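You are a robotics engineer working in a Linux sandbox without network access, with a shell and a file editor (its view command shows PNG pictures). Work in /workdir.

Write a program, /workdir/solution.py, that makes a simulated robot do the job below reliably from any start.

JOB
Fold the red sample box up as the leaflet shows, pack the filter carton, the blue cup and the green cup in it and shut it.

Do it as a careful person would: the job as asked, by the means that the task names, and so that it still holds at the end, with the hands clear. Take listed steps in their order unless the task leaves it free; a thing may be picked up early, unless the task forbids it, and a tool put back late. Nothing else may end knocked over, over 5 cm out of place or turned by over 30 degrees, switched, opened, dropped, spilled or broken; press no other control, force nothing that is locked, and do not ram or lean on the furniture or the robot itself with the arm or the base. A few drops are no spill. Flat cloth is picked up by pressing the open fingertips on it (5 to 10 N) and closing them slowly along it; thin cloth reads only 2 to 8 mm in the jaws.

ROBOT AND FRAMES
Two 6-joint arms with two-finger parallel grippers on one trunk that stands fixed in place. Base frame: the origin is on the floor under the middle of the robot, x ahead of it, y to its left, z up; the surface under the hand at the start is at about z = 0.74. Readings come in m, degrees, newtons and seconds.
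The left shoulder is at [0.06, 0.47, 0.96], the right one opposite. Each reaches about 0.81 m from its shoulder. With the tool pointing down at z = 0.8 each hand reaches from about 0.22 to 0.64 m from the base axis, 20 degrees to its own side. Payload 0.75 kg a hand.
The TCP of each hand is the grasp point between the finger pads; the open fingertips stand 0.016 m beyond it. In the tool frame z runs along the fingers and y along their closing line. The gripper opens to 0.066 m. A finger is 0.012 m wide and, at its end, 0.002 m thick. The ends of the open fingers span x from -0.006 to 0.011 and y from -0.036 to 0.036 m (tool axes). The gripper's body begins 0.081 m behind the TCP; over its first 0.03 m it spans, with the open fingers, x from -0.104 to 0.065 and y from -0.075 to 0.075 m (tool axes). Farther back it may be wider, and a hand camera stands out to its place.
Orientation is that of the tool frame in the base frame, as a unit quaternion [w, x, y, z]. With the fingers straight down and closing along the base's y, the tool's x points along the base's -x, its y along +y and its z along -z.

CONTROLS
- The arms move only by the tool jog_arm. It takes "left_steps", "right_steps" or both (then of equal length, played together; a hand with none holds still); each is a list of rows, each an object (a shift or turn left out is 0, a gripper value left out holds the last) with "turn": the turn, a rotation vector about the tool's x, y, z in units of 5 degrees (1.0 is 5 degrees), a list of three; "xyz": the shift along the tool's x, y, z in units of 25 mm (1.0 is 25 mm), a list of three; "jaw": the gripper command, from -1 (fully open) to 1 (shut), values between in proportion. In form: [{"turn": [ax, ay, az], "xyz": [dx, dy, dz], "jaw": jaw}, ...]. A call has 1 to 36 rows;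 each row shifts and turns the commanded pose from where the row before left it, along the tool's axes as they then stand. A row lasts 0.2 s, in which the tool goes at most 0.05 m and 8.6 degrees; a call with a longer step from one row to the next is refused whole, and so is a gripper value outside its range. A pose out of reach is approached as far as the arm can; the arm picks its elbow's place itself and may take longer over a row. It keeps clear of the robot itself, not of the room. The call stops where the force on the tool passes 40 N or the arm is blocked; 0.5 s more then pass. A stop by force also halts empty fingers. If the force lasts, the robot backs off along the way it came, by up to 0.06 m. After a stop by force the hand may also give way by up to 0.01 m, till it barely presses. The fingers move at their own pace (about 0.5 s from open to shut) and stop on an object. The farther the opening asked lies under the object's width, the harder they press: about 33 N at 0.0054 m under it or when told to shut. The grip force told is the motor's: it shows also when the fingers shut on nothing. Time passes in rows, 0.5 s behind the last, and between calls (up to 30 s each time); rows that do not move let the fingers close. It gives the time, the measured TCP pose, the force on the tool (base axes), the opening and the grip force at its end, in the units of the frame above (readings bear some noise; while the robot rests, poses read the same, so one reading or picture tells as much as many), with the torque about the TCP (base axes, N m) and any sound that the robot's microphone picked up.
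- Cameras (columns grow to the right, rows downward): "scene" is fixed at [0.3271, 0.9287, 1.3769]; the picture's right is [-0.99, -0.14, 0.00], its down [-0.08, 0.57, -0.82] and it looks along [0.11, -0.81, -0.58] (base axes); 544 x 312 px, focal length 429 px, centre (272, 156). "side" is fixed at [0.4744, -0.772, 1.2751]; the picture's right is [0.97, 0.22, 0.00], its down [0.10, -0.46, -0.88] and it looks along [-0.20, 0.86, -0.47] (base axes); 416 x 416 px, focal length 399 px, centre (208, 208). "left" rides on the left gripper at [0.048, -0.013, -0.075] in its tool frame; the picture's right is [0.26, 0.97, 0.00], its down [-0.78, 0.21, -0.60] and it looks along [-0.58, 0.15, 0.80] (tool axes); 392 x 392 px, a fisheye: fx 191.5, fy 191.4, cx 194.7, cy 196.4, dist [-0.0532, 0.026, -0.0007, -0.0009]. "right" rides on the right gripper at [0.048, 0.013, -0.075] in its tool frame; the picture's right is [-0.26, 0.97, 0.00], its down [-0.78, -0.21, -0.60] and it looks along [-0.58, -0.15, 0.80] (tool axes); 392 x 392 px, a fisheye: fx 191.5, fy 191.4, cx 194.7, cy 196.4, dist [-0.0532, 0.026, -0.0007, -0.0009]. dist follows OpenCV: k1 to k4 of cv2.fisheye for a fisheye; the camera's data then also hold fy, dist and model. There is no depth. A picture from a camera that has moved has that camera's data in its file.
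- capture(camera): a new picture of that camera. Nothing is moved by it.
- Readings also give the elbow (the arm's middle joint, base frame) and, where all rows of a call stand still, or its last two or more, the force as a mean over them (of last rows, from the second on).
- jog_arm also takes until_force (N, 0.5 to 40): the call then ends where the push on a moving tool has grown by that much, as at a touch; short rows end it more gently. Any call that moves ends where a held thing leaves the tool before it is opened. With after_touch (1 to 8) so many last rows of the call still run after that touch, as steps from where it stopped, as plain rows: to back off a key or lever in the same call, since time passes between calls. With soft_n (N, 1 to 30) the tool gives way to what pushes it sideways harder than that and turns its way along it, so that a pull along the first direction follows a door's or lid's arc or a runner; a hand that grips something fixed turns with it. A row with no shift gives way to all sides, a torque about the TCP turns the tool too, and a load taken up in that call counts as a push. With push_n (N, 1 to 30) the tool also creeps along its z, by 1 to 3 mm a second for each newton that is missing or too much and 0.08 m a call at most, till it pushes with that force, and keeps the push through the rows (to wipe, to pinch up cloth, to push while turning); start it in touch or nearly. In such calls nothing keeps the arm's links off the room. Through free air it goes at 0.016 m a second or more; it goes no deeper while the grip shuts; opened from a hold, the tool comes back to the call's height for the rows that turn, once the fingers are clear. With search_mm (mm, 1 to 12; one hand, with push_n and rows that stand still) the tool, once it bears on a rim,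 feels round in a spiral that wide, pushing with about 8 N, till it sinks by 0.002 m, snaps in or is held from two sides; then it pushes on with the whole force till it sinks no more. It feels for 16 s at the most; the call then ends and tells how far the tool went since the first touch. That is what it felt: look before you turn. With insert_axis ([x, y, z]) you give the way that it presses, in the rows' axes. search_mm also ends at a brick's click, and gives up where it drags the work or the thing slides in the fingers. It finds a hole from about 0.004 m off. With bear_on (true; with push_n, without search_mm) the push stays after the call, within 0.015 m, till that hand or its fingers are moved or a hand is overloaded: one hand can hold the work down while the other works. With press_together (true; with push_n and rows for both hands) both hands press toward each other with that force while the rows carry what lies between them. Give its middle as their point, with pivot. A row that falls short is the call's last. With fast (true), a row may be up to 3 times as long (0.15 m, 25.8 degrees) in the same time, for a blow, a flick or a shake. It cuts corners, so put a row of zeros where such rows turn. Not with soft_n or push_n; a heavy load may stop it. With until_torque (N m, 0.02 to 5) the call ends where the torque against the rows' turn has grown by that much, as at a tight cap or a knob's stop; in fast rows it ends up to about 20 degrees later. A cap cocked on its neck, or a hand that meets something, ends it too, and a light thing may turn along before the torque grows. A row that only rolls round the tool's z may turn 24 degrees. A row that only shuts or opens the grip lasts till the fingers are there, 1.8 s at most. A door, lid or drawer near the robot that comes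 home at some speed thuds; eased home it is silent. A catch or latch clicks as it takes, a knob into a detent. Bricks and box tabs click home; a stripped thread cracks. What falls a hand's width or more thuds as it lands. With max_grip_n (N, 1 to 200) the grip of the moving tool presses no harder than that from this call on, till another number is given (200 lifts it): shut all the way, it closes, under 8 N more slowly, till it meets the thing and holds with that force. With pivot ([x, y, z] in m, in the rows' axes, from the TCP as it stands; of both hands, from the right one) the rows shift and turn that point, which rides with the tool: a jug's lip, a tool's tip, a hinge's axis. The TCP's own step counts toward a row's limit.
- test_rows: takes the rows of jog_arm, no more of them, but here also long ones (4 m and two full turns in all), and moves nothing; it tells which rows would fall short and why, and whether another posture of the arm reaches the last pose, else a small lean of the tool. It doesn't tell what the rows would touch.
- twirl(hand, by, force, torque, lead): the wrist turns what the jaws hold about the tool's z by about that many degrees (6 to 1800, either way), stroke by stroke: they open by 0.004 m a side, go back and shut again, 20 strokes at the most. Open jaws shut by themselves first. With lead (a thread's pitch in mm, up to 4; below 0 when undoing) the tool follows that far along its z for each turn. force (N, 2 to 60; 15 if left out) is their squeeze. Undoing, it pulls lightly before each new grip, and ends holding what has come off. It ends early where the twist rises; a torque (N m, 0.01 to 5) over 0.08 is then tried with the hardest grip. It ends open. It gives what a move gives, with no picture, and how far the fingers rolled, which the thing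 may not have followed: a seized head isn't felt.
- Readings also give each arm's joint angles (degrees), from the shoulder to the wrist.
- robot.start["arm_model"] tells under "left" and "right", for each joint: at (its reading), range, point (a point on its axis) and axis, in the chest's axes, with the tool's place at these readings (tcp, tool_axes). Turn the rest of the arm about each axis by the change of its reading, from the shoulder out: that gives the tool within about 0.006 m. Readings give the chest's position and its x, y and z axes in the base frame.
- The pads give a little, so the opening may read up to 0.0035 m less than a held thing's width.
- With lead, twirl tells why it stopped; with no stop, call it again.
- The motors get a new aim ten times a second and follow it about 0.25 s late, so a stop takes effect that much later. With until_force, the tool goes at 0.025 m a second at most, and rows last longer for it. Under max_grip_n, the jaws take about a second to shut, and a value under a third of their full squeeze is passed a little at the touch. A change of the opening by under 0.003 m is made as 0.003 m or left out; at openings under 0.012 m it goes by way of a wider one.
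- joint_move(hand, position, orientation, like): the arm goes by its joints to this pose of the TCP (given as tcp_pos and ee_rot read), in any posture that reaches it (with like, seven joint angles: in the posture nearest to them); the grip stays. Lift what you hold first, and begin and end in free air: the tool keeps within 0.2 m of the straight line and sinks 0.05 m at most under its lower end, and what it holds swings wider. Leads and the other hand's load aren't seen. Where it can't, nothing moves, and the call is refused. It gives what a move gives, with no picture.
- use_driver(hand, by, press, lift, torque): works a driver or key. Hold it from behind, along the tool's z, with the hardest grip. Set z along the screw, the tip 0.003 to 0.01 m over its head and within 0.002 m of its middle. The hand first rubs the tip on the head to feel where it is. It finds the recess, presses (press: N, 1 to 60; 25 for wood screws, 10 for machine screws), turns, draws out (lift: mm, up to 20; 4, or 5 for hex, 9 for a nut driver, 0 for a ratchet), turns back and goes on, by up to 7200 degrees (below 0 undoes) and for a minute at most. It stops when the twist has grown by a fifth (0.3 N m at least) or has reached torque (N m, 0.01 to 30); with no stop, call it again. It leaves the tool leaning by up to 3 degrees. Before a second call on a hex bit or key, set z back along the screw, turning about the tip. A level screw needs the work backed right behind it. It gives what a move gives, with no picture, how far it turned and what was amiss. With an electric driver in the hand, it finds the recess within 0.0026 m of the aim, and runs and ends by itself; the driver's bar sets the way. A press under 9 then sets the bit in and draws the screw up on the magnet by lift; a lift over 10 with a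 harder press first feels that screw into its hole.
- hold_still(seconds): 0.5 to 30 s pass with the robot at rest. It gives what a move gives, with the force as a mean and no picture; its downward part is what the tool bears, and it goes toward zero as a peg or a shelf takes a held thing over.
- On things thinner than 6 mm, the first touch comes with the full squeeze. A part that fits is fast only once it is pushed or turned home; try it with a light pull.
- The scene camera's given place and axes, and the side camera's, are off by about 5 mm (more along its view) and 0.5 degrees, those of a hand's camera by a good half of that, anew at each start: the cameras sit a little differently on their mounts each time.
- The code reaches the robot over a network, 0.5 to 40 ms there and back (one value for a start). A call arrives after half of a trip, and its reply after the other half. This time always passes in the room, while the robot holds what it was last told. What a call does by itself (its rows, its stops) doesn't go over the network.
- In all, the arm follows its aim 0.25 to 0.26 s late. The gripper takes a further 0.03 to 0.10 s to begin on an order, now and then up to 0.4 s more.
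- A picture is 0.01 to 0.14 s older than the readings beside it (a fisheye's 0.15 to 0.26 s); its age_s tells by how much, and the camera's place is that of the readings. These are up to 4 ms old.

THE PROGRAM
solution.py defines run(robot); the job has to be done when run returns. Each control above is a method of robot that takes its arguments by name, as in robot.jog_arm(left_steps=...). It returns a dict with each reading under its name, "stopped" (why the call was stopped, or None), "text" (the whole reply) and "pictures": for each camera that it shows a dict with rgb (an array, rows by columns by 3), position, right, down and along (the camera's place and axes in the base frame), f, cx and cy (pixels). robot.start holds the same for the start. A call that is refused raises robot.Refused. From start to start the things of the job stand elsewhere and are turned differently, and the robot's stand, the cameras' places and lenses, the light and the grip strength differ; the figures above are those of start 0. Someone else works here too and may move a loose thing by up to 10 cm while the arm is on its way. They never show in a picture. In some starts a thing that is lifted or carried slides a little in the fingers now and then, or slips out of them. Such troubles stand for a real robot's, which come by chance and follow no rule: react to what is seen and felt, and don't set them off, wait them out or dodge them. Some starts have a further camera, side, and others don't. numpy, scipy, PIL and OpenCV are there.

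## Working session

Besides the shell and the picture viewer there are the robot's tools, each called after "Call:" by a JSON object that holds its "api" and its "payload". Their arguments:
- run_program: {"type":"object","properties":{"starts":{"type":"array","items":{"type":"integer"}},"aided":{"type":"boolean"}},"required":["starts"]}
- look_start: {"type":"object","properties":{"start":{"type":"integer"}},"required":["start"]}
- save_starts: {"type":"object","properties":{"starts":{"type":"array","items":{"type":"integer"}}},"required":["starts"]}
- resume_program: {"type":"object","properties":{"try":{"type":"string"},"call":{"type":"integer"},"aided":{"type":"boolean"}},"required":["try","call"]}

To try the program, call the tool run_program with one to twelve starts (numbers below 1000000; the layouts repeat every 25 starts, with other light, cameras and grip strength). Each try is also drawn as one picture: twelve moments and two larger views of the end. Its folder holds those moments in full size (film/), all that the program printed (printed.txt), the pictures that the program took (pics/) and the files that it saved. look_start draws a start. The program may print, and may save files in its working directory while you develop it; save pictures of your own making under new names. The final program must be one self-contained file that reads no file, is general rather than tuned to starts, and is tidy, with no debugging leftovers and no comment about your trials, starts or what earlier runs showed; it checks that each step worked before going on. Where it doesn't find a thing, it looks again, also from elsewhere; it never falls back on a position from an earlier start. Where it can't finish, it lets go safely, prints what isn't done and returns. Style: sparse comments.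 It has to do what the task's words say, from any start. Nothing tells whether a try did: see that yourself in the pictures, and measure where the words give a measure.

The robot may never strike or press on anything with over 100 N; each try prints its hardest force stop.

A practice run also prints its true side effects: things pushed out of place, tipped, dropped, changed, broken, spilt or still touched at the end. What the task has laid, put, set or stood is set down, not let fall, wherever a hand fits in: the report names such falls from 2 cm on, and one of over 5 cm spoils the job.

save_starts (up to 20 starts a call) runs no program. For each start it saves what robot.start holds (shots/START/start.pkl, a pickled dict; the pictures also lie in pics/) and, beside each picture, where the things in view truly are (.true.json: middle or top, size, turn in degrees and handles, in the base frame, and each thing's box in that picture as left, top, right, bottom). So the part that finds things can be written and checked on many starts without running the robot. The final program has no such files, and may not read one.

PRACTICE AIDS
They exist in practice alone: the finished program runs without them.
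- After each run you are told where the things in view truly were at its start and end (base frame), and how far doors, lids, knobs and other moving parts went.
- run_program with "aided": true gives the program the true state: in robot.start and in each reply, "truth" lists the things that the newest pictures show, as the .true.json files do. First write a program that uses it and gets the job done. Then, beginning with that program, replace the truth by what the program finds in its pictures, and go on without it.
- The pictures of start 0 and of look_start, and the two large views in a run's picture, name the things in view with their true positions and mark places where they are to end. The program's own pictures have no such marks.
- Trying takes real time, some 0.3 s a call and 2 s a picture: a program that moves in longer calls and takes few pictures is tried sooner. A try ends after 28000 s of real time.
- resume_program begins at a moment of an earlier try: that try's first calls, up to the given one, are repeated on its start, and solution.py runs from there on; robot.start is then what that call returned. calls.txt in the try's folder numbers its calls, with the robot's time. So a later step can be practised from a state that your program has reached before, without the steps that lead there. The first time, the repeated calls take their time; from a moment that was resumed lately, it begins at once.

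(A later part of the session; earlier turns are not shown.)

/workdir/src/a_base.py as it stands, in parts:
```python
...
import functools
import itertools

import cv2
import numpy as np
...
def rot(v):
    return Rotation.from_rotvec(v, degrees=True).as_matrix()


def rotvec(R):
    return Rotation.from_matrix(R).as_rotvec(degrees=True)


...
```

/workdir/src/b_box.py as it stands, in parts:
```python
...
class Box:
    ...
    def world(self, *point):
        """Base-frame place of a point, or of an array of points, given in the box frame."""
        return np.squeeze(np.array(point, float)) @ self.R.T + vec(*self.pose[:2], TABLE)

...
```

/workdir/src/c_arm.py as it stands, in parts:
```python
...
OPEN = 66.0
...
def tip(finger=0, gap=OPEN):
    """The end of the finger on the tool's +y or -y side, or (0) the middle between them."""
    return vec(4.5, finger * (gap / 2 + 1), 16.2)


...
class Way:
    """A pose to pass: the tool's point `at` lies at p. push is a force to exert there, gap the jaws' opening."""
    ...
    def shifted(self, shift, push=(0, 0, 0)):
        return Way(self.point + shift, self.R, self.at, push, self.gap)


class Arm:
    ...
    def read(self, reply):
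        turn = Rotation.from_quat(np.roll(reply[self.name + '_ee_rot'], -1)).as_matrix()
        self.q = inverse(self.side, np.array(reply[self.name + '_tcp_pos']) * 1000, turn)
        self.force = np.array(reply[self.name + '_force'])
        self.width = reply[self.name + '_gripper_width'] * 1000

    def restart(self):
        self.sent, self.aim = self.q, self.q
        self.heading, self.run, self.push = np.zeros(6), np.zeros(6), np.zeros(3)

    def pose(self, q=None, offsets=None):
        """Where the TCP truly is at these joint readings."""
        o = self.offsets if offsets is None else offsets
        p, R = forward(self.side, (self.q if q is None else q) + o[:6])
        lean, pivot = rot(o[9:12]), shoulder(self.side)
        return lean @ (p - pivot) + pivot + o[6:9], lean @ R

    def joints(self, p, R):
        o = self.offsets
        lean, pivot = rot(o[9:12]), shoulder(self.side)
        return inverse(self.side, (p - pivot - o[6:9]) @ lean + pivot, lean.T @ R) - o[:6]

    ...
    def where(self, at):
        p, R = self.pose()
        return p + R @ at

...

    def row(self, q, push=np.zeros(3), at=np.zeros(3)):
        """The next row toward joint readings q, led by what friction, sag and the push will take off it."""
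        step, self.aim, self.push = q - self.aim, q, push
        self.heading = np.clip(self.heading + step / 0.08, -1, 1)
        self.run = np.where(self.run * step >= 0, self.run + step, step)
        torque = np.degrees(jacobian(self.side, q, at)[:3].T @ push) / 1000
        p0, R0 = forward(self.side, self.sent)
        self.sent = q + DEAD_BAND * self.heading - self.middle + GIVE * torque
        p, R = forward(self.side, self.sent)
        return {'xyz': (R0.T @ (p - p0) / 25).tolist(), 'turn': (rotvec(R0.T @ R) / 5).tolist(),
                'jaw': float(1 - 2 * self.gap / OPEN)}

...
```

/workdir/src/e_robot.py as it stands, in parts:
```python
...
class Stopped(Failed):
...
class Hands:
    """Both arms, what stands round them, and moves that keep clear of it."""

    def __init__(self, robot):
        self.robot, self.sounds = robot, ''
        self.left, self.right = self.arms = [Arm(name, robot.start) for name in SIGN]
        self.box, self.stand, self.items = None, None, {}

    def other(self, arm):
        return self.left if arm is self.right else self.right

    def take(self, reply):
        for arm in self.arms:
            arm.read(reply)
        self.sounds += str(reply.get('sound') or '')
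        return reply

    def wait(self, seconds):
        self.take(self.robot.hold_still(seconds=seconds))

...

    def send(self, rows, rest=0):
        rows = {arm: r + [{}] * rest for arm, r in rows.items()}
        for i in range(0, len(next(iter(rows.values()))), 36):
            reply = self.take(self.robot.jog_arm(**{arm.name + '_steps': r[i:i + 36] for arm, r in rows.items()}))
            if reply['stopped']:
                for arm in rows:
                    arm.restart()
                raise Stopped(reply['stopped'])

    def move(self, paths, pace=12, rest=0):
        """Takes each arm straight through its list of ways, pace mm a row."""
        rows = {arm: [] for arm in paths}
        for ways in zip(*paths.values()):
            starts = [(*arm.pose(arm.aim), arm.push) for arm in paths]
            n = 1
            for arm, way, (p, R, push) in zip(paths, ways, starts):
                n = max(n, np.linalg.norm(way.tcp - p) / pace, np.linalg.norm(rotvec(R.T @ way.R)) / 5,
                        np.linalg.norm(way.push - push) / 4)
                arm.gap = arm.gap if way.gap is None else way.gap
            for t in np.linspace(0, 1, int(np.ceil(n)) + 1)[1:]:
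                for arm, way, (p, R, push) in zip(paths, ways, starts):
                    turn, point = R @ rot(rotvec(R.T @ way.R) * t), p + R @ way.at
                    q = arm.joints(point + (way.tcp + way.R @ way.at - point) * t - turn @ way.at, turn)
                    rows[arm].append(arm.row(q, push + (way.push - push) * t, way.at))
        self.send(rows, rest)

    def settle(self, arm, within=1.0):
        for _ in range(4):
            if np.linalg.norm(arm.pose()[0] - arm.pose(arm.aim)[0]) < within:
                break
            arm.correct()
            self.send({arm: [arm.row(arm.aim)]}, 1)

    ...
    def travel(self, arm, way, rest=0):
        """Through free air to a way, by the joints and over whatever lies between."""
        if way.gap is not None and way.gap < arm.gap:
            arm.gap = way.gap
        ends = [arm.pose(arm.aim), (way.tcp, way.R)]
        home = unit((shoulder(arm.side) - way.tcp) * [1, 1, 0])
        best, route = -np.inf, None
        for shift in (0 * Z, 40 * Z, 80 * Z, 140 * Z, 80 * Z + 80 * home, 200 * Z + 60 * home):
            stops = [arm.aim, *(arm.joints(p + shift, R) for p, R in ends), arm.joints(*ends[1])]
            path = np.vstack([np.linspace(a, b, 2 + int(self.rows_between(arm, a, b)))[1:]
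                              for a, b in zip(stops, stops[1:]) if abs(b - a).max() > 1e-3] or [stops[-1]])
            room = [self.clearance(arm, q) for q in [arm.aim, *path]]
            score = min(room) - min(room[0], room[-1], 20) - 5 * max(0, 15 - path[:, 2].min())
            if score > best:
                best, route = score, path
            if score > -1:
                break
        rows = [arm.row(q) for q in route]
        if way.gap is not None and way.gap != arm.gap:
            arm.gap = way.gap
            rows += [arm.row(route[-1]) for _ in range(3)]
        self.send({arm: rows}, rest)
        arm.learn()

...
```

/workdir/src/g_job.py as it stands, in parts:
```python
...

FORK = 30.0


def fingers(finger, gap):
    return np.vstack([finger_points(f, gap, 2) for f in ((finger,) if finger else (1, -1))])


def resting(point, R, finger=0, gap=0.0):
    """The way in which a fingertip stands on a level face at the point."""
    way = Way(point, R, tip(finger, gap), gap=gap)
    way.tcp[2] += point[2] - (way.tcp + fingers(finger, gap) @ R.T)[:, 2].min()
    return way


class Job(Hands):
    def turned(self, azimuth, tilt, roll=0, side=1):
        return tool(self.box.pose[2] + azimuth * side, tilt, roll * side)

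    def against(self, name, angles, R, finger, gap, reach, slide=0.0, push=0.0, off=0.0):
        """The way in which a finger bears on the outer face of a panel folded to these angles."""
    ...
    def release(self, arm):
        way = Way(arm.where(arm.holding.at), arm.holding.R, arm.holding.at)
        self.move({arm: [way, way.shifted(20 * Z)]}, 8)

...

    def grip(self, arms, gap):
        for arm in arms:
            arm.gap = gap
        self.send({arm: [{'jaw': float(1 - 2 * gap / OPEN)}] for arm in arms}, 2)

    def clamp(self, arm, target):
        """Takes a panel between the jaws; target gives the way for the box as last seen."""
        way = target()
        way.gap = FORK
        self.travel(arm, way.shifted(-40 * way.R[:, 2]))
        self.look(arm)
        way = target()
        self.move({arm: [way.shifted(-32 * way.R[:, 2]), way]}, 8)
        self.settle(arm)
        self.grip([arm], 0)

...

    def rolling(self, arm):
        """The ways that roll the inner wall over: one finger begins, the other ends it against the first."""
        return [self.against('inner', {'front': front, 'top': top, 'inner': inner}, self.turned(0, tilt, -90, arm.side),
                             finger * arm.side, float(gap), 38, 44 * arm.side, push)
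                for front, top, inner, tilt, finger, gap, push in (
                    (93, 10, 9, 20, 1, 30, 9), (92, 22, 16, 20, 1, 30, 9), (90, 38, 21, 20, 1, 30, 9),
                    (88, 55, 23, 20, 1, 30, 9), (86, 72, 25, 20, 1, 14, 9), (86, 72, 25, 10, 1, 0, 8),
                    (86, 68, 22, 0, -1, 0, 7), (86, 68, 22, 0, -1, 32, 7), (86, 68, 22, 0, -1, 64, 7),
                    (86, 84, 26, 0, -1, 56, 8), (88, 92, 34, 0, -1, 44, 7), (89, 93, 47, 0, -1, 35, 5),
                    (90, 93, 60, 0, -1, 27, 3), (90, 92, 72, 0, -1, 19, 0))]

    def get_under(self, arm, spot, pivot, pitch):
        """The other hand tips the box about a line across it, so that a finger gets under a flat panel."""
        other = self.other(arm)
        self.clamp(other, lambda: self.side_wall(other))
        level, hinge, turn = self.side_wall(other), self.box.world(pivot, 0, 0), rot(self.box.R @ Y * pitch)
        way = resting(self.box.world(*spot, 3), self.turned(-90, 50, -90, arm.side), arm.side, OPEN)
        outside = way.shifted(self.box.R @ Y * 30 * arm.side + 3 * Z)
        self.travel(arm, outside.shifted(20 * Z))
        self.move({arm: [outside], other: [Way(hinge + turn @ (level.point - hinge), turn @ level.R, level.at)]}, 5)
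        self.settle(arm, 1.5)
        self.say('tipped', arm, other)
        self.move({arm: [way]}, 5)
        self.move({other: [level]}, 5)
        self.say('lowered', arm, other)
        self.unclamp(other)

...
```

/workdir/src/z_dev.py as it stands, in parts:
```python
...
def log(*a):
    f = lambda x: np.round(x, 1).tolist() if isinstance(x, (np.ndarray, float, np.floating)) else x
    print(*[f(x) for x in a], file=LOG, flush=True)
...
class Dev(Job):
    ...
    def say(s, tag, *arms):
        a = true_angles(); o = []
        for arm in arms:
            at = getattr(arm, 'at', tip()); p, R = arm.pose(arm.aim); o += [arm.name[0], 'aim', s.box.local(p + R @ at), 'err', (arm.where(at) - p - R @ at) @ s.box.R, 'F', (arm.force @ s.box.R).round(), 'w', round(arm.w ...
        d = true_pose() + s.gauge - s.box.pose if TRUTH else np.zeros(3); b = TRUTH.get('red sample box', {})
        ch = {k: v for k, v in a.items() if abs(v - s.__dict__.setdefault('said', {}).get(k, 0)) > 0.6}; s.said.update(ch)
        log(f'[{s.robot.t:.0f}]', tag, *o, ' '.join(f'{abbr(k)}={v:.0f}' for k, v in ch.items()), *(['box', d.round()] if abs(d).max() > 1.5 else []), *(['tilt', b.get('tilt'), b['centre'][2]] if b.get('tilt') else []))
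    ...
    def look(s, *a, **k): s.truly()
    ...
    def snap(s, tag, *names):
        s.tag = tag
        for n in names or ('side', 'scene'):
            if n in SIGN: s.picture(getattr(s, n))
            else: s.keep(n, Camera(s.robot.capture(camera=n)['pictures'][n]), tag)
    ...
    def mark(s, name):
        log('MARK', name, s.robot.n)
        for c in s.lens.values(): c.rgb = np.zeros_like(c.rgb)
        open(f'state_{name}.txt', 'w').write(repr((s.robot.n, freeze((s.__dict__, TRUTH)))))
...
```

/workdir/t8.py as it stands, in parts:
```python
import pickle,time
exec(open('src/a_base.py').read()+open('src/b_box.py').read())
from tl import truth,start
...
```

```bash
cd /workdir; ./L | sed -E 's/ r aim \[[^]]*\]/ r/; s/ w 0.0//g' | tail -n +5
```

```text
[452] hold r err [0.1, -0.9, 0.0] F [1.0, 2.0, 31.0] back=0 top=1 lid=-0 front=9 box [-2.0, -3.0, 2.0]
[459] up l aim [-62.3, 44.0, 93.7] err [3.7, 6.6, 2.4] F [-15.0, 7.0, 1.0] w 65.9 r err [0.0, -0.6, 0.1] F [1.0, -1.0, 28.0] sR=78 feL=90 inner=4 top=5 front=90
MARK raised 224
[460] 0 l aim [-48.0, 44.0, 92.6] err [7.6, 6.2, 6.9] F [5.0, -6.0, 10.0] w 30.2 r err [0.1, -0.5, 0.1] F [6.0, -2.0, 30.0] feL=100 inner=12 top=13 front=92
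[461] 1 l aim [-37.0, 44.0, 86.5] err [3.5, 5.8, 3.0] F [-14.0, 5.0, 6.0] w 30.2 r err [0.1, -0.5, 0.1] F [4.0, -6.0, 29.0] feL=88 inner=17 top=36 front=83
[462] 2 l aim [-28.7, 44.0, 76.4] err [6.1, 7.0, 1.6] F [-9.0, 5.0, 7.0] w 29.5 r err [0.1, -0.4, 0.1] F [2.0, -9.0, 27.0] sR=79 feL=97 inner=18 top=41 front=91
[464] 3 l aim [-24.5, 44.0, 65.0] err [4.1, 7.1, -0.4] F [-9.0, 5.0, 8.0] w 29.5 r err [0.1, -0.4, 0.1] F [-1.0, -8.0, 27.0] sR=81 feL=92 inner=28 top=54 sL=82 front=87
[465] 4 l aim [-23.9, 44.0, 52.7] err [2.6, 7.1, -4.2] F [6.0, -1.0, 9.0] w 13.7 r err [-0.1, -0.4, 0.1] F [-1.0, -5.0, 26.0] sR=86 feL=89 inner=44 top=64 sL=85 front=83
[466] 5 l aim [-23.9, 44.0, 52.6] err [2.7, 7.0, -4.3] F [-11.0, 6.0, 5.0] r err [-0.1, -0.4, 0.1] F [-1.0, -5.0, 25.0] inner=43 front=84
[467] 6 l aim [-24.3, 44.0, 57.4] err [2.6, 6.7, -4.0] F [-17.0, 8.0, 4.0] r err [-0.1, -0.4, 0.1] F [0.0, -6.0, 27.0] sR=84 inner=40 top=62 sL=84 front=82
[468] 7 l aim [-24.3, 44.0, 57.4] err [5.7, 8.3, 3.2] F [19.0, -8.0, 4.0] w 31.7 r err [-0.2, -0.3, 0.2] F [-0.0, -5.0, 27.0] feL=84 inner=43 top=66 front=55
[470] 8 l aim [-24.3, 44.0, 57.4] err [-1.4, 4.8, -5.4] F [18.0, -8.0, -0.0] w 64.1 r err [-0.2, -0.3, 0.2] F [-1.0, -4.0, 26.0] sR=78 inner=36 top=67 sL=80 front=29
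[471] 9 l aim [-24.6, 44.0, 42.9] err [-2.4, 4.3, -5.9] F [-14.0, 8.0, 7.0] w 56.2 r err [-0.2, -0.3, 0.2] F [0.0, -6.0, 27.0] sR=80 feL=94 inner=38 top=96 sL=82 front=22
[472] 10 l aim [-27.2, 44.0, 31.1] err [-4.5, 2.5, -4.5] F [-18.0, 9.0, 9.0] w 44.6 r err [-0.0, -0.3, 0.2] F [-1.0, -5.0, 26.0] sR=74 feL=116 inner=36 top=120 sL=76 front=23
[473] 11 l aim [-32.3, 44.0, 23.3] err [-2.7, 1.0, 0.0] F [2.0, 1.0, 10.0] w 35.3 r err [-0.0, -0.3, 0.2] F [-0.0, -6.0, 26.0] feL=112 top=125 sL=75 front=19
[474] 12 l aim [-38.7, 44.0, 17.6] err [-0.2, 0.1, 3.2] F [3.0, 1.0, 11.0] w 28.4 r err [0.1, -0.3, 0.2] F [-1.0, -4.0, 26.0] feL=109 top=129 front=15 feR=108
[475] 13 l aim [-45.3, 44.0, 14.6] err [2.7, -0.6, 5.4] F [15.0, -7.0, -0.0] w 20.2 r err [0.1, -0.3, 0.2] F [0.0, -6.0, 28.0] feL=105 top=130 front=12 feR=105
MARK rolled 242
[476] squeeze l aim [-45.3, 44.0, 14.6] err [2.4, -0.8, 5.6] F [12.0, -6.0, 0.0] w 2.5 feL=97 inner=30 top=120 front=6 feR=90
[479] squeeze l aim [-45.3, 44.0, 14.6] err [2.0, -0.8, 5.7] F [9.0, -5.0, 0.0] w 2.5 feL=96 front=5
[481] open feL=86 inner=35 top=98 front=-0 feR=86 box [-1.0, 3.0, 0.0]
END 249 480.9 real 36
```

```bash
cd /workdir; python3 - <<'E'
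s=open('src/g_job.py').read()
a=s.index("    def rolling(self, arm):"); b=s.index("    def get_under")
s=s[:a]+'''    def rolling(self, arm, finger, stops):
        return [self.against('inner', {'front': front, 'top': top, 'inner': inner}, self.turned(0, tilt, -90, arm.side),
                             finger * arm.side, float(gap), 37, 44 * arm.side, max(push, 0), max(-push, 0))
                for front, top, inner, tilt, gap, push in stops]

'''+s[b:]
s=s.replace("FORK = 30.0\n","""FORK = 30.0
# front wall, wall top, inner wall, tool's tilt, opening, push (below 0: room to the card)
FIRST_ROLL = ((92, 9, 8, 20, OPEN, 8), (91, 22, 16, 20, OPEN, 8), (90, 38, 22, 20, OPEN, 7), (89, 54, 28, 20, OPEN, 7),
              (88, 66, 36, 20, OPEN, 7), (72, 52, 30, 20, OPEN, 3), (55, 40, 22, 20, OPEN, -5))
SECOND_ROLL = ((48, 36, 20, 20, 46, -12), (52, 40, 22, 20, 46, 0), (65, 48, 27, 20, 46, 2), (78, 56, 31, 20, 46, 4),
               (88, 66, 36, 18, 46, 6), (90, 80, 38, 12, 40, 7), (90, 90, 45, 6, 33, 6), (90, 92, 58, 0, 26, 4),
               (90, 92, 70, 0, 19, 0))
""")
open('src/g_job.py','w').write(s)
s=open('src/e_robot.py').read()
a=s.index("    def move(self, paths"); b=s.index("    def settle")
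s=s[:a]+'''    def move(self, paths, pace=12, rest=0):
        """Takes each arm straight through its list of ways, pace mm a row."""
        rows = {arm: [] for arm in paths}
        for ways in zip(*paths.values()):
            legs = [(arm, way, *arm.pose(arm.aim), arm.push, arm.gap) for arm, way in zip(paths, ways)]
            n = max(max(1, np.linalg.norm(way.tcp - p) / pace, np.linalg.norm(rotvec(R.T @ way.R)) / 5,
                        np.linalg.norm(way.push - push) / 4) for _, way, p, R, push, _ in legs)
            for t in np.linspace(0, 1, int(np.ceil(n)) + 1)[1:]:
                for arm, way, p, R, push, gap in legs:
                    turn, point = R @ rot(rotvec(R.T @ way.R) * t), p + R @ way.at
                    q = arm.joints(point + (way.point - point) * t - turn @ way.at, turn)
                    arm.gap = gap if way.gap is None else gap + (way.gap - gap) * t
                    rows[arm].append(arm.row(q, push + (way.push - push) * t, way.at))
        self.send(rows, rest)

'''+s[b:]
open('src/e_robot.py','w').write(s)
E
cat > x5.py <<'E'
class Test(Dev):
    def test(s, stage):
        arm, other = s.left, s.right; sd = arm.side; s.look()
        for i, w in enumerate(s.rolling(arm, 1, FIRST_ROLL)):
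            s.move({arm: [w], other: [other.holding.shifted(0, -20*Z - 0.7*w.push*(1,1,0))]}, 5); s.say(i, arm)
        s.move({arm: [w.shifted(22*Z)]}); s.say('left'); s.look()
        ways = s.rolling(arm, -1, SECOND_ROLL)
        s.move({arm: [ways[0].shifted(22*Z), ways[0]]}); s.snap('again', 'side')
        for i, w in enumerate(ways[1:]):
            s.move({arm: [w]}, 4); s.say(i, arm)
            if i in (1, 3, 5, 7): s.snap(i, 'side')
        s.mark('rolled')
        s.grip([arm], 0); s.say('squeeze', arm); s.wait(2); s.say('squeeze', arm); log(s.sounds); s.snap('end', 'side', 'left')
        s.grip([arm], OPEN); s.say('open'); s.snap('open', 'side', 'left')
E
./mk x5.py 029 raised
```

```text
runs/029_start2 MARK raised 224
```

Call:
{"api": "resume_program", "payload": {"try": "029_start2", "call": 224, "aided": true}}

```text
start 2: the program ran to its end; ended at 483 s after 22 calls; force stops 0; side effects: sample box is still touched; sample box front is still touched; sample box inner is still touched; picture: runs/030_start2/film.png
truly, at the start (base frame, m): red sample box middle [0.388, -0.023, 0.741], turned -85.0 degrees; filter carton middle [0.5, 0.246, 0.755], turned 0.0 degrees; red sample box inside top [0.39, -0.023, 0.743], turned -85.0 degrees; blue cup middle [0.348, -0.228, 0.756], turned -110.0 degrees; green cup middle [0.498, -0.216, 0.754], turned 70.0 degrees; red sample box right side middle [0.399, -0.139, 0.741], turned to 0.0 degrees (shut 90.0, open 0.0); red sample box left side middle [0.378, 0.093, 0.741], turned to 0.0 degrees (shut 90.0, open 0.0); red sample box right back ear middle [0.486, -0.131, 0.741], turned to 0.0 degrees (shut 90.0, open 0.0); red sample box left front ear middle [0.289, 0.085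, 0.741], turned to -0.0 degrees (shut 90.0, open 0.0); red sample box right front ear middle [0.309, -0.146, 0.741], turned to -0.0 degrees (shut 90.0, open 0.0); red sample box front wall middle [0.3, -0.031, 0.741], turned to -0.0 degrees (shut 90.0, open 0.0); red sample box left back ear middle [0.466, 0.1, 0.741], turned to 0.0 degrees (shut 90.0, open 0.0); red sample box wall top middle [0.272, -0.033, 0.741], turned to -0.0 degrees (shut 90.0, open 0.0); red sample box right lid wing middle [0.572, -0.112, 0.741], turned to 0.0 degrees (shut 90.0, open 0.0); red sample box inner wall middle [0.245, -0.035, 0.741], turned to -0.0 degrees (shut 90.0, open 0.0); red sample box back wall middle [0.477, -0.015, 0.741], turned to -0.0 degrees (shut 90.0, open 0.0)
truly, at the end (base frame, m): red sample box middle [0.399, -0.052, 0.741], turned -122.0 degrees; filter carton middle [0.5, 0.246, 0.755], turned 0.0 degrees; red sample box inside top [0.401, -0.053, 0.743], turned -122.0 degrees; blue cup middle [0.328, -0.451, 0.756], turned -134.0 degrees; red sample box right back ear middle [0.42, -0.14, 0.766], turned to 85.2 degrees (shut 90.0, open 0.0); red sample box inner wall middle [0.361, -0.029, 0.769], turned to 51.4 degrees (shut 90.0, open 0.0); red sample box front wall middle [0.345, -0.019, 0.766], turned to 90.5 degrees (shut 90.0, open 0.0); red sample box right side middle [0.352, -0.13, 0.766], turned to 90.2 degrees (shut 90.0, open 0.0); red sample box left side middle [0.447, 0.026, 0.766], turned to 90.2 degrees (shut 90.0, open 0.0); red sample box back wall middle [0.475, -0.099, 0.741], turned to 0.1 degrees (shut 90.0, open 0.0); red sample box left back ear middle [0.487, -0.031, 0.766], turned to 84.9 degrees (shut 90.0, open 0.0);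 red sample box lid middle [0.546, -0.142, 0.742], turned to -0.1 degrees (shut 90.0, open 0.0); red sample box right lid wing middle [0.494, -0.233, 0.742], turned to 0.6 degrees (shut 90.0, open 0.0); red sample box left lid wing middle [0.604, -0.054, 0.742], turned to 0.4 degrees (shut 90.0, open 0.0); red sample box lid flap middle [0.614, -0.184, 0.742], turned to 0.1 degrees (shut 90.0, open 0.0)
truly, parts that move: red sample box right side turns from 90 (shut) to 0 (open) degrees: 0 at the start, 0 to 90.2 on the way, 90.2 at the end; red sample box left side turns from 90 (shut) to 0 (open) degrees: 0 at the start, 0 to 90.2 on the way, 90.2 at the end; red sample box right back ear turns from 90 (shut) to 0 (open) degrees: 0 at the start, 0 to 85.3 on the way, 85.2 at the end; red sample box left front ear turns from 90 (shut) to 0 (open) degrees: -0 at the start, -0 to 108.2 on the way, 90.8 at the end; red sample box right front ear turns from 90 (shut) to 0 (open) degrees: -0 at the start, -0 to -0 on the way, -0 at the end; red sample box front wall turns from 90 (shut) to 0 (open) degrees: -0 at the start, -0 to 93.3 on the way, 90.5 at the end; red sample box left back ear turns from 90 (shut) to 0 (open) degrees: 0 at the start, 0 to 84.9 on the way, 84.9 at the end; red sample box wall top turns from 90 (shut) to 0 (open) degrees: -0 at the start, -0 to 97.9 on the way, 97.9 at the end
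```

```bash
cd /workdir; ./L
```

```text
[460] 0 l aim [-51.3, 44.0, 92.3] err [3.4, 5.5, 2.2] F [-17.0, 5.0, 1.0] w 65.9 inner=8 top=10 feL=104 front=93
[461] 1 l aim [-39.2, 44.0, 86.2] err [-0.6, 5.8, 5.6] F [-26.0, 10.0, 11.0] w 65.9 inner=12 top=14 feL=108 sL=79
[463] 2 l aim [-29.2, 44.0, 75.4] err [3.9, 6.0, 2.4] F [-12.0, 5.0, 6.0] w 65.5 inner=14 top=41 feL=97 front=91 box [2.0, -2.0, -2.0]
[464] 3 l aim [-23.9, 44.0, 61.8] err [5.0, 6.0, 2.0] F [-10.0, 4.0, 8.0] w 65.5 sR=81 inner=25 top=53 sL=82 box [2.0, -2.0, -2.0]
[465] 4 l aim [-23.6, 44.0, 48.8] err [2.1, 6.0, -2.6] F [5.0, -1.0, 8.0] w 65.5 sR=88 inner=28 top=80 feL=89 front=85 sL=88 box [2.0, -1.0, -2.0]
[467] 5 l aim [-43.4, 44.0, 70.9] err [3.9, 6.5, 0.4] F [17.0, -7.0, -3.0] w 65.9 sR=79 inner=18 top=63 feL=86 front=71 sL=80 box [2.0, -1.0, -2.0]
[469] 6 l aim [-81.4, 44.0, 84.0] err [2.5, 0.9, 2.1] F [15.0, -7.0, -5.0] w 65.9 inner=11 top=41 front=55 box [2.0, -1.0, -2.0]
[470] left top=39 front=50 box [2.0, -1.0, -2.0]
[474] 0 l aim [-81.2, 44.0, 81.0] err [1.7, -0.4, 3.8] F [-12.0, 6.0, 3.0] w 46.1 top=43 front=57
[476] 1 l aim [-55.4, 44.0, 76.8] err [1.9, -0.2, 3.8] F [-12.0, 5.0, 2.0] w 46.1 inner=13 top=52 front=70
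[478] 2 l aim [-34.8, 44.0, 65.1] err [1.6, -0.1, 3.5] F [-11.0, 4.0, 5.0] w 46.4 sR=79 inner=18 top=60 feL=92 front=81
[479] 3 l aim [-23.6, 44.0, 48.8] err [1.3, 0.2, 2.0] F [-9.0, 4.0, 6.0] w 46.4 sR=88 inner=22 top=74 feL=103 front=90 sL=87
[480] 4 l aim [-24.5, 44.0, 36.3] err [-1.7, -0.5, -1.2] F [-9.0, 5.0, 4.0] w 40.0 sR=89 inner=39 top=82 feL=94 front=91 sL=89
[481] 5 l aim [-30.3, 44.0, 26.1] err [-1.3, -0.6, 1.2] F [-14.0, 7.0, 8.0] w 31.3 sR=90 inner=40 top=97 feL=91 sL=90
STOP stopped in row 2 (left hand): the held thing left the tool; the commanded pose is now the measured one
File "solution.py", line 1010, in test File "solution.py", line 969, in move File "solution.py", line 604, in move File "solution.py", line 589, in send
END 246 482.6 real 13
```

```bash
cd /workdir; python3 - <<'E'
s=open('src/e_robot.py').read()
a=s.index("    def send(self, rows"); b=s.index("    def move(self, paths")
s=s[:a]+'''    def send(self, steps, rest=0):
        """Plays each arm's steps (joints, opening, push, point pushed with), then rest rows that stand still."""
        steps = {arm: s + [s[-1]] * rest for arm, s in steps.items()}
        done, count = 0, len(next(iter(steps.values())))
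        while done < count:
            rows = {arm.name + '_steps': [arm.row(*step) for step in s[done:done + 36]] for arm, s in steps.items()}
            stopped = self.take(self.robot.jog_arm(**rows))['stopped']
            if not stopped:
                done += 36
                continue
            for arm in steps:
                arm.restart()
            if 'left the tool' not in stopped or self.carrying:
                raise Stopped(stopped)
            done += max(int(re.search(r'row (\\d+)', stopped + ' row 1')[1]) - 2, 0)

'''+s[b:]
s=s.replace("""        rows = {arm: [] for arm in paths}
        for ways in zip(*paths.values()):
            legs = [(arm, way, *arm.pose(arm.aim), arm.push, arm.gap) for arm, way in zip(paths, ways)]
""","""        steps = {arm: [(arm.aim, arm.gap, arm.push)] for arm in paths}
        for ways in zip(*paths.values()):
            legs = [(arm, way, *arm.pose(steps[arm][-1][0]), *steps[arm][-1][1:3]) for arm, way in zip(paths, ways)]
""").replace("for _, way, p, R, push, _ in legs)","for _, way, p, R, _, push in legs)").replace("for arm, way, p, R, push, gap in legs:","for arm, way, p, R, gap, push in legs:")
s=s.replace("""                    arm.gap = gap if way.gap is None else gap + (way.gap - gap) * t
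                    rows[arm].append(arm.row(q, push + (way.push - push) * t, way.at))
        self.send(rows, rest)
""","""                    opening = gap if way.gap is None else gap + (way.gap - gap) * t
                    steps[arm].append((q, opening, push + (way.push - push) * t, way.at))
        self.send({arm: s[1:] for arm, s in steps.items()}, rest)
""")
s=s.replace("self.send({arm: [arm.row(arm.aim)]}, 1)","self.send({arm: [(arm.aim, arm.gap)]}, 1)")
s=s.replace("""        rows = [arm.row(q) for q in route]
        if way.gap is not None and way.gap != arm.gap:
            arm.gap = way.gap
            rows += [arm.row(route[-1]) for _ in range(3)]
        self.send({arm: rows}, rest)
""","""        steps = [(q, arm.gap) for q in route]
        if way.gap is not None and way.gap != arm.gap:
            steps += [(route[-1], way.gap)] * 3
        self.send({arm: steps}, rest)
""")
s=s.replace("self.box, self.stand, self.items = None, None, {}","self.box, self.stand, self.items = None, None, {}").replace('''    """Both arms, what stands round them, and moves that keep clear of it."""
''','''    """Both arms, what stands round them, and moves that keep clear of it."""
    carrying = False
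''')
open('src/e_robot.py','w').write(s)
s=open('src/c_arm.py').read()
s=s.replace("def row(self, q, push=np.zeros(3), at=np.zeros(3)):","def row(self, q, gap, push=np.zeros(3), at=np.zeros(3)):").replace("step, self.aim, self.push = q - self.aim, q, push","step, self.aim, self.gap, self.push = q - self.aim, q, gap, push")
open('src/c_arm.py','w').write(s)
s=open('src/a_base.py').read()
s=s.replace("import itertools\n","import itertools\nimport re\n")
open('src/a_base.py','w').write(s)
s=open('src/g_job.py').read()
a=s.index("    def grip(self"); b=s.index("    def clamp")
s=s[:a]+'''    def grip(self, arm, gap):
        arm.gap = gap
        self.take(self.robot.jog_arm(**{arm.name + '_steps': [{'jaw': float(1 - 2 * gap / OPEN)}, {}, {}]}))

'''+s[b:]
s=s.replace("self.grip([arm],","self.grip(arm,")
open('src/g_job.py','w').write(s)
E
sed -i 's/s.grip(\[arm\],/s.grip(arm,/g; s/s.move({arm: \[w\]}, 4); s.say(i, arm)/s.move({arm: [w]}, 4); i>3 and s.say(i, arm, other)/; s/s.say(i, arm)$/pass/' x5.py;  ./mk x5.py 029 raised
```

```text
runs/029_start2 MARK raised 224
```

Call:
{"api": "resume_program", "payload": {"try": "029_start2", "call": 224, "aided": true}}

```text
start 2: the program ran to its end; ended at 489 s after 29 calls; force stops 0; side effects: sample box is still touched; sample box front is still touched; sample box roll is still touched; picture: runs/031_start2/film.png
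truly, at the start (base frame, m): red sample box middle [0.388, -0.023, 0.741], turned -85.0 degrees; filter carton middle [0.5, 0.246, 0.755], turned 0.0 degrees; red sample box inside top [0.39, -0.023, 0.743], turned -85.0 degrees; blue cup middle [0.348, -0.228, 0.756], turned -110.0 degrees; green cup middle [0.498, -0.216, 0.754], turned 70.0 degrees; red sample box right side middle [0.399, -0.139, 0.741], turned to 0.0 degrees (shut 90.0, open 0.0); red sample box left side middle [0.378, 0.093, 0.741], turned to 0.0 degrees (shut 90.0, open 0.0); red sample box right back ear middle [0.486, -0.131, 0.741], turned to 0.0 degrees (shut 90.0, open 0.0); red sample box left front ear middle [0.289, 0.085, 0.741], turned to -0.0 degrees (shut 90.0, open 0.0); red sample box right front ear middle [0.309, -0.146, 0.741], turned to -0.0 degrees (shut 90.0, open 0.0); red sample box front wall middle [0.3, -0.031, 0.741], turned to -0.0 degrees (shut 90.0, open 0.0); red sample box left back ear middle [0.466, 0.1, 0.741], turned to 0.0 degrees (shut 90.0, open 0.0); red sample box wall top middle [0.272, -0.033, 0.741], turned to -0.0 degrees (shut 90.0, open 0.0); red sample box right lid wing middle [0.572, -0.112, 0.741], turned to 0.0 degrees (shut 90.0, open 0.0); red sample box inner wall middle [0.245, -0.035, 0.741], turned to -0.0 degrees (shut 90.0, open 0.0); red sample box back wall middle [0.477, -0.015, 0.741], turned to -0.0 degrees (shut 90.0, open 0.0)
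truly, at the end (base frame, m): red sample box middle [0.401, -0.053, 0.741], turned -122.0 degrees; filter carton middle [0.5, 0.246, 0.755], turned 0.0 degrees; red sample box inside top [0.402, -0.054, 0.743], turned -122.0 degrees; blue cup middle [0.328, -0.451, 0.756], turned -134.0 degrees; red sample box left front ear middle [0.383, 0.037, 0.771], turned to 86.5 degrees (shut 90.0, open 0.0); red sample box right back ear middle [0.418, -0.145, 0.771], turned to 85.2 degrees (shut 90.0, open 0.0); red sample box inner wall middle [0.346, -0.019, 0.803], turned to 68.7 degrees (shut 90.0, open 0.0); red sample box front wall middle [0.337, -0.013, 0.764], turned to 63.1 degrees (shut 90.0, open 0.0); red sample box wall top middle [0.328, -0.007, 0.789], turned to 22.3 degrees (shut 90.0, open 0.0); red sample box right side middle [0.35, -0.135, 0.766], turned to 78.5 degrees (shut 90.0, open 0.0); red sample box left side middle [0.452, 0.028, 0.766], turned to 80.1 degrees (shut 90.0, open 0.0); red sample box back wall middle [0.476, -0.1, 0.741], turned to 0.2 degrees (shut 90.0, open 0.0); red sample box right front ear middle [0.312, -0.077, 0.771], turned to 85.9 degrees (shut 90.0, open 0.0); red sample box left back ear middle [0.491, -0.028, 0.77], turned to 84.9 degrees (shut 90.0, open 0.0); red sample box lid middle [0.547, -0.144, 0.742], turned to -0.1 degrees (shut 90.0, open 0.0); red sample box right lid wing middle [0.494, -0.235, 0.742], turned to 0.6 degrees (shut 90.0, open 0.0)
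truly, parts that move: red sample box right side turns from 90 (shut) to 0 (open) degrees: 0 at the start, 0 to 87.3 on the way, 78.5 at the end; red sample box left side turns from 90 (shut) to 0 (open) degrees: 0 at the start, 0 to 87.3 on the way, 80.1 at the end; red sample box right back ear turns from 90 (shut) to 0 (open) degrees: 0 at the start, 0 to 85.3 on the way, 85.2 at the end; red sample box left front ear turns from 90 (shut) to 0 (open) degrees: -0 at the start, -0 to 108.7 on the way, 86.5 at the end; red sample box right front ear turns from 90 (shut) to 0 (open) degrees: -0 at the start, -0 to 106.3 on the way, 85.9 at the end; red sample box front wall turns from 90 (shut) to 0 (open) degrees: -0 at the start, -0 to 93.5 on the way, 63.1 at the end; red sample box left back ear turns from 90 (shut) to 0 (open) degrees: 0 at the start, 0 to 84.9 on the way, 84.9 at the end; red sample box wall top turns from 90 (shut) to 0 (open) degrees: -0 at the start, -0 to 49.3 on the way, 22.3 at the end
```

```bash
cd /workdir; ./L | sed -E 's/ r aim \[[^]]*\]/ r/; s/ w 0.0//g'
```

```text
[470] left inner=34 feR=86 top=19 feL=86 front=50 box [2.0, -1.0, -1.0]
[480] 4 l aim [-24.5, 44.0, 36.3] err [1.1, -1.6, 7.8] F [-17.0, 7.0, 18.0] w 40.7 r err [1.7, -0.6, 0.1] F [0.0, -3.0, 27.0] sR=84 inner=85 feR=97 top=27 feL=93 front=91 sL=81
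[482] 5 l aim [-30.3, 44.0, 26.1] err [1.6, -1.9, 11.2] F [-15.0, 8.0, 18.0] w 34.9 r err [1.8, -0.6, 0.1] F [0.0, -4.0, 27.0] sR=83 inner=100 feR=92 top=24 feL=92 sL=83
[483] 6 l aim [-37.6, 44.0, 19.6] err [2.9, -2.1, 13.4] F [-17.0, 8.0, 17.0] w 30.2 r err [1.8, -0.6, 0.1] F [0.0, -5.0, 27.0] sR=84 inner=106 feR=90 top=28 feL=90 front=90 sL=84
[484] 7 l aim [-44.3, 44.0, 16.1] err [2.7, -2.4, 17.0] F [9.0, -4.0, 9.0] w 23.0 r err [1.9, -0.5, 0.1] F [-0.0, -5.0, 27.0] sR=85 inner=112 top=32 sL=85
MARK rolled 246
[485] squeeze l aim [-44.3, 44.0, 16.1] err [1.0, -2.3, 16.8] F [-4.0, 1.0, 10.0] w 18.4 sR=86 inner=115 top=37 front=90 sL=86
[488] squeeze l aim [-44.3, 44.0, 16.1] err [-1.3, -2.0, 16.3] F [-15.0, 6.0, 12.0] w 9.7 sR=87 inner=124 top=49 sL=87 box [2.0, -1.0, -1.0]
[490] open sR=78 inner=69 feR=86 top=22 front=63 sL=80 box [2.0, -1.0, -1.0]
END 253 489.5 real 21
```

```bash
cd /workdir; cat > x7.py <<'E'
class Test(Dev):
    def test(s, stage):
        arm, other = s.left, s.right; sd = arm.side; s.look()
        s.grip(arm, 0); s.wait(3); s.say('squeeze', arm)
        def here(arm, at): return Way(arm.where(at), arm.pose(arm.aim)[1], at)
        w = here(arm, tip(0, 0))
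        for f in (10, 20, 28):
            s.move({arm: [w.shifted(0, -f*Z)]}); s.wait(1); s.say(f, arm); log(s.sounds)
        s.snap('pushed', 'side', 'left')
        w = here(arm, tip(0, 0)); s.move({arm: [w]}); s.release(other); s.look()
        s.items = {}
        p = resting(s.box.world(-60, -55, 58), s.turned(-90, 25, 0, -1))
        s.move({other: [other.holding.shifted(65*Z), p.shifted(10*Z), p]}); s.settle(other); s.say('above', other); s.snap('above', 'side')
        for f in (10, 20, 28, 35):
            s.move({other: [p.shifted(-5*Z, -f*Z)]}); s.wait(1); s.say(f, other, arm); log(s.sounds)
        s.snap('pressed', 'side', 'left'); s.move({other: [p.shifted(15*Z)]}); s.say('off')
        s.grip(arm, OPEN); s.say('open'); s.snap('open', 'side', 'left')
E
./mk x7.py 031 rolled
```

```text
runs/031_start2 MARK rolled 246
```

Call:
{"api": "resume_program", "payload": {"try": "031_start2", "call": 246, "aided": true}}

```text
start 2: the program ran to its end; ended at 516 s after 24 calls; force stops 1, the hardest at 40 N; side effects: sample box front is still touched; sample box inner is still touched; picture: runs/032_start2/film.png
truly, at the start (base frame, m): red sample box middle [0.388, -0.023, 0.741], turned -85.0 degrees; filter carton middle [0.5, 0.246, 0.755], turned 0.0 degrees; red sample box inside top [0.39, -0.023, 0.743], turned -85.0 degrees; blue cup middle [0.348, -0.228, 0.756], turned -110.0 degrees; green cup middle [0.498, -0.216, 0.754], turned 70.0 degrees; red sample box right side middle [0.399, -0.139, 0.741], turned to 0.0 degrees (shut 90.0, open 0.0); red sample box left side middle [0.378, 0.093, 0.741], turned to 0.0 degrees (shut 90.0, open 0.0); red sample box right back ear middle [0.486, -0.131, 0.741],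 turned to 0.0 degrees (shut 90.0, open 0.0); red sample box left front ear middle [0.289, 0.085, 0.741], turned to -0.0 degrees (shut 90.0, open 0.0); red sample box right front ear middle [0.309, -0.146, 0.741], turned to -0.0 degrees (shut 90.0, open 0.0); red sample box front wall middle [0.3, -0.031, 0.741], turned to -0.0 degrees (shut 90.0, open 0.0); red sample box left back ear middle [0.466, 0.1, 0.741], turned to 0.0 degrees (shut 90.0, open 0.0); red sample box wall top middle [0.272, -0.033, 0.741], turned to -0.0 degrees (shut 90.0, open 0.0); red sample box right lid wing middle [0.572, -0.112, 0.741], turned to 0.0 degrees (shut 90.0, open 0.0); red sample box inner wall middle [0.245, -0.035, 0.741], turned to -0.0 degrees (shut 90.0, open 0.0); red sample box back wall middle [0.477, -0.015, 0.741], turned to -0.0 degrees (shut 90.0, open 0.0)
truly, at the end (base frame, m): red sample box middle [0.408, -0.048, 0.742], turned -119.0 degrees; filter carton middle [0.5, 0.246, 0.755], turned 0.0 degrees; red sample box inside top [0.409, -0.049, 0.744], turned -119.0 degrees; green cup middle [0.417, -0.451, 0.754], turned 42.0 degrees; red sample box right front ear middle [0.324, -0.074, 0.767], turned to 90.0 degrees (shut 90.0, open 0.0); red sample box wall top middle [0.355, -0.019, 0.793], turned to 60.4 degrees (shut 90.0, open 0.0); red sample box inner wall middle [0.357, -0.02, 0.77], turned to 119.0 degrees (shut 90.0, open 0.0); red sample box front wall middle [0.352, -0.017, 0.767], turned to 90.5 degrees (shut 90.0, open 0.0); red sample box left side middle [0.453, 0.032, 0.768], turned to 88.0 degrees (shut 90.0, open 0.0); red sample box right side middle [0.363, -0.129, 0.766], turned to 88.0 degrees (shut 90.0, open 0.0); red sample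 box left back ear middle [0.495, -0.023, 0.768], turned to 84.8 degrees (shut 90.0, open 0.0); red sample box right back ear middle [0.431, -0.136, 0.767], turned to 85.2 degrees (shut 90.0, open 0.0); red sample box back wall middle [0.485, -0.092, 0.742], turned to -0.1 degrees (shut 90.0, open 0.0); red sample box lid middle [0.558, -0.133, 0.742], turned to 0.1 degrees (shut 90.0, open 0.0); red sample box left lid wing middle [0.612, -0.042, 0.743], turned to 0.4 degrees (shut 90.0, open 0.0); red sample box right lid wing middle [0.509, -0.226, 0.742], turned to 0.6 degrees (shut 90.0, open 0.0)
truly, parts that move: red sample box right side turns from 90 (shut) to 0 (open) degrees: 0 at the start, 0 to 88 on the way, 88 at the end; red sample box left side turns from 90 (shut) to 0 (open) degrees: 0 at the start, 0 to 88 on the way, 88 at the end; red sample box right back ear turns from 90 (shut) to 0 (open) degrees: 0 at the start, 0 to 85.3 on the way, 85.2 at the end; red sample box left front ear turns from 90 (shut) to 0 (open) degrees: -0 at the start, -0 to 108.7 on the way, 90 at the end; red sample box right front ear turns from 90 (shut) to 0 (open) degrees: -0 at the start, -0 to 106.3 on the way, 90 at the end; red sample box front wall turns from 90 (shut) to 0 (open) degrees: -0 at the start, -0 to 93.5 on the way, 90.5 at the end; red sample box left back ear turns from 90 (shut) to 0 (open) degrees: 0 at the start, 0 to 84.9 on the way, 84.8 at the end; red sample box wall top turns from 90 (shut) to 0 (open) degrees: -0 at the start, -0 to 60.4 on the way, 60.4 at the end
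```

```bash
cd /workdir; ./L | grep .;  python3 show.py side,left -p -60 0 40 120 -c 4 -s 380
```

```text
[489] squeeze l aim [-45.2, 43.5, 16.1] err [-1.4, -2.1, 16.4] F [-14.0, 6.0, 11.0] w 9.4 top=51 inner=123 front=91 sR=87 sL=87
[492] 10 l aim [-57.1, 41.4, 32.3] err [-1.1, 0.3, 0.1] F [-5.0, 2.0, -1.0] w 8.3 top=56 inner=122
[494] 20 l aim [-57.1, 41.4, 32.3] err [-1.2, 0.4, -0.2] F [8.0, -3.0, 11.0] w 8.3 top=58 inner=121
[497] 28 l aim [-57.1, 41.4, 32.3] err [-1.4, 0.7, -0.2] F [-6.0, 3.0, 15.0] w 7.9 top=60 inner=120
[507] above r aim [-60.0, -55.0, 60.3] err [0.3, -0.4, 0.7] F [-0.0, -11.0, 1.0] w 0.0 back=-0
[510] 10 r aim [-60.0, -55.0, 55.3] err [0.7, 1.4, 1.2] F [-1.0, -1.0, 16.0] w 0.0 l aim [-61.1, 40.6, 32.1] err [1.4, 2.6, 1.7] F [8.0, -3.0, -5.0] w 7.9  box [3.0, 2.0, 1.0] tilt 1 0.7
[512] 20 r aim [-60.0, -55.0, 55.3] err [0.8, 1.8, 1.0] F [-0.0, -5.0, 27.0] w 0.0 l aim [-61.1, 40.6, 32.1] err [1.2, 2.9, 1.5] F [5.0, -2.0, -6.0] w 7.9  box [3.0, 3.0, 1.0] tilt 1 0.7
[515] 28 r aim [-60.0, -55.0, 55.3] err [0.8, 2.2, 0.9] F [-0.0, -4.0, 35.0] w 0.0 l aim [-61.1, 40.6, 32.1] err [1.0, 3.2, 1.1] F [5.0, -2.0, -6.0] w 7.9 top=60 inner=119 box [3.0, 3.0, 1.0] tilt 1 0.7
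STOP stopped in row 2 (right hand): the force on the tool passed its limit at 40 N (the readings are from after the stop); the commanded pose is now the me
File "solution.py", line 1022, in test File "solution.py", line 976, in move File "solution.py", line 613, in move File "solution.py", line 597, in send
END 270 515.9 real 21
```

View /workdir/v/a.png

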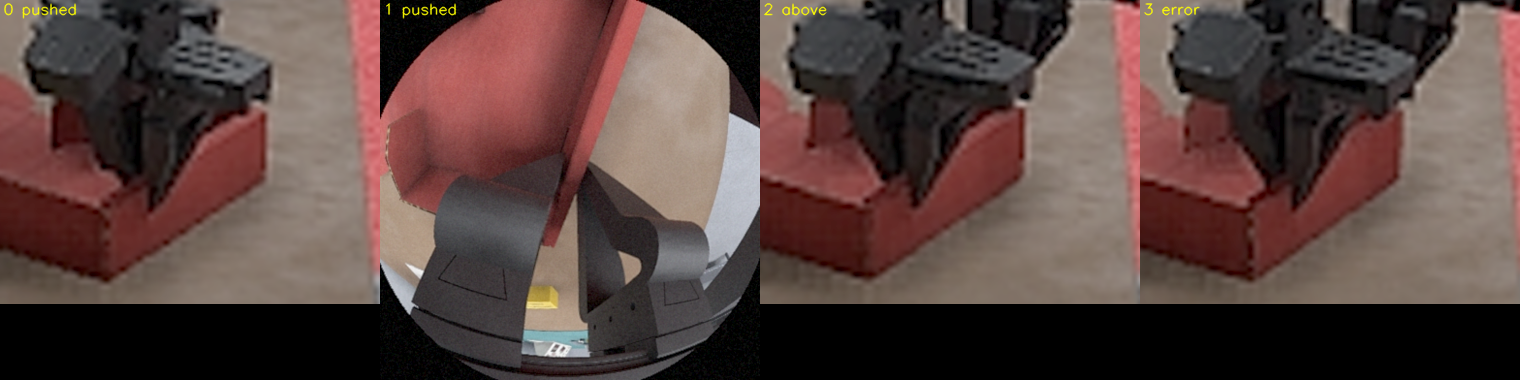

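```bash
cd /workdir; cat > x7.py <<'E'
class Test(Dev):
    def test(s, stage):
        arm, other = s.left, s.right; sd = arm.side; s.look()
        s.grip(arm, 0); s.wait(3); s.say('squeeze', arm)
        def here(arm, at): return Way(arm.where(at), arm.pose(arm.aim)[1], at)
        w = here(arm, tip(0, 0)); s.move({arm: [w]}); s.release(other); s.look()
        s.items = {}
        p = resting(s.box.world(-60, -45, 58), s.turned(-90, 30, 0, -1))
        s.move({other: [other.holding.shifted(65*Z), p.shifted(10*Z), p]}); s.settle(other); s.say('above', other)
        s.move({other: [p.shifted(-5*Z, -24*Z)]}); s.wait(1); s.say(24, other, arm)
        for g in (5, 8, 11, 14, 17, 22, 30):
            s.grip(arm, g); s.wait(1); s.say(g, arm); log(s.robot.last['text'][-150:].replace('\n', ' ') if g == 30 else '', s.robot.last['left_gripper_force'])
        log(list(s.robot.last))
        s.snap('pressed', 'side', 'left'); s.move({other: [p.shifted(15*Z)]}); s.say('off')
        s.grip(arm, OPEN); s.say('open'); s.snap('open', 'side', 'left')
E
./mk x7.py 031 rolled
```

```text
runs/031_start2 MARK rolled 246
```

Call:
{"api": "resume_program", "payload": {"try": "031_start2", "call": 246, "aided": true}}

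```text
start 2: the program ran to its end; ended at 526 s after 28 calls; force stops 1, the hardest at 40 N; side effects: sample box inner is still touched; picture: runs/033_start2/film.png
truly, at the start (base frame, m): red sample box middle [0.388, -0.023, 0.741], turned -85.0 degrees; filter carton middle [0.5, 0.246, 0.755], turned 0.0 degrees; red sample box inside top [0.39, -0.023, 0.743], turned -85.0 degrees; blue cup middle [0.348, -0.228, 0.756], turned -110.0 degrees; green cup middle [0.498, -0.216, 0.754], turned 70.0 degrees; red sample box right side middle [0.399, -0.139, 0.741], turned to 0.0 degrees (shut 90.0, open 0.0); red sample box left side middle [0.378, 0.093, 0.741], turned to 0.0 degrees (shut 90.0, open 0.0); red sample box right back ear middle [0.486, -0.131, 0.741], turned to 0.0 degrees (shut 90.0, open 0.0); red sample box left front ear middle [0.289, 0.085, 0.741], turned to -0.0 degrees (shut 90.0, open 0.0); red sample box right front ear middle [0.309, -0.146, 0.741], turned to -0.0 degrees (shut 90.0, open 0.0); red sample box front wall middle [0.3, -0.031, 0.741], turned to -0.0 degrees (shut 90.0, open 0.0); red sample box left back ear middle [0.466, 0.1, 0.741], turned to 0.0 degrees (shut 90.0, open 0.0); red sample box wall top middle [0.272, -0.033, 0.741], turned to -0.0 degrees (shut 90.0, open 0.0); red sample box right lid wing middle [0.572, -0.112, 0.741], turned to 0.0 degrees (shut 90.0, open 0.0); red sample box inner wall middle [0.245, -0.035, 0.741], turned to -0.0 degrees (shut 90.0, open 0.0); red sample box back wall middle [0.477, -0.015, 0.741], turned to -0.0 degrees (shut 90.0, open 0.0)
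truly, at the end (base frame, m): red sample box middle [0.41, -0.049, 0.741], turned -117.0 degrees; filter carton middle [0.5, 0.246, 0.755], turned 0.0 degrees; red sample box inside top [0.412, -0.05, 0.743], turned -117.0 degrees; green cup middle [0.417, -0.451, 0.754], turned 42.0 degrees; red sample box wall top middle [0.349, -0.019, 0.793], turned to 37.2 degrees (shut 90.0, open 0.0); red sample box inner wall middle [0.37, -0.029, 0.785], turned to 85.8 degrees (shut 90.0, open 0.0); red sample box front wall middle [0.35, -0.019, 0.766], turned to 82.9 degrees (shut 90.0, open 0.0); red sample box left side middle [0.452, 0.034, 0.766], turned to 86.1 degrees (shut 90.0, open 0.0); red sample box right front ear middle [0.327, -0.079, 0.768], turned to 88.7 degrees (shut 90.0, open 0.0); red sample box left back ear middle [0.496, -0.019, 0.768], turned to 84.8 degrees (shut 90.0, open 0.0); red sample box right side middle [0.368, -0.133, 0.766], turned to 86.1 degrees (shut 90.0, open 0.0); red sample box back wall middle [0.489, -0.089, 0.742], turned to 0.0 degrees (shut 90.0, open 0.0); red sample box right back ear middle [0.437, -0.136, 0.768], turned to 85.2 degrees (shut 90.0, open 0.0); red sample box lid middle [0.564, -0.127, 0.742], turned to -0.0 degrees (shut 90.0, open 0.0); red sample box left lid wing middle [0.614, -0.034, 0.742], turned to 0.4 degrees (shut 90.0, open 0.0); red sample box right lid wing middle [0.519, -0.222, 0.742], turned to 0.6 degrees (shut 90.0, open 0.0)
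truly, parts that move: red sample box right side turns from 90 (shut) to 0 (open) degrees: 0 at the start, 0 to 88 on the way, 86.1 at the end; red sample box left side turns from 90 (shut) to 0 (open) degrees: 0 at the start, 0 to 88 on the way, 86.1 at the end; red sample box right back ear turns from 90 (shut) to 0 (open) degrees: 0 at the start, 0 to 85.2 on the way, 85.2 at the end; red sample box left front ear turns from 90 (shut) to 0 (open) degrees: -0 at the start, -0 to -0 on the way, -0 at the end; red sample box right front ear turns from 90 (shut) to 0 (open) degrees: -0 at the start, -0 to 88.7 on the way, 88.7 at the end; red sample box front wall turns from 90 (shut) to 0 (open) degrees: -0 at the start, -0 to 90.6 on the way, 82.9 at the end; red sample box left back ear turns from 90 (shut) to 0 (open) degrees: 0 at the start, 0 to 84.9 on the way, 84.8 at the end; red sample box wall top turns from 90 (shut) to 0 (open) degrees: -0 at the start, -0 to 59.3 on the way, 37.2 at the end
```

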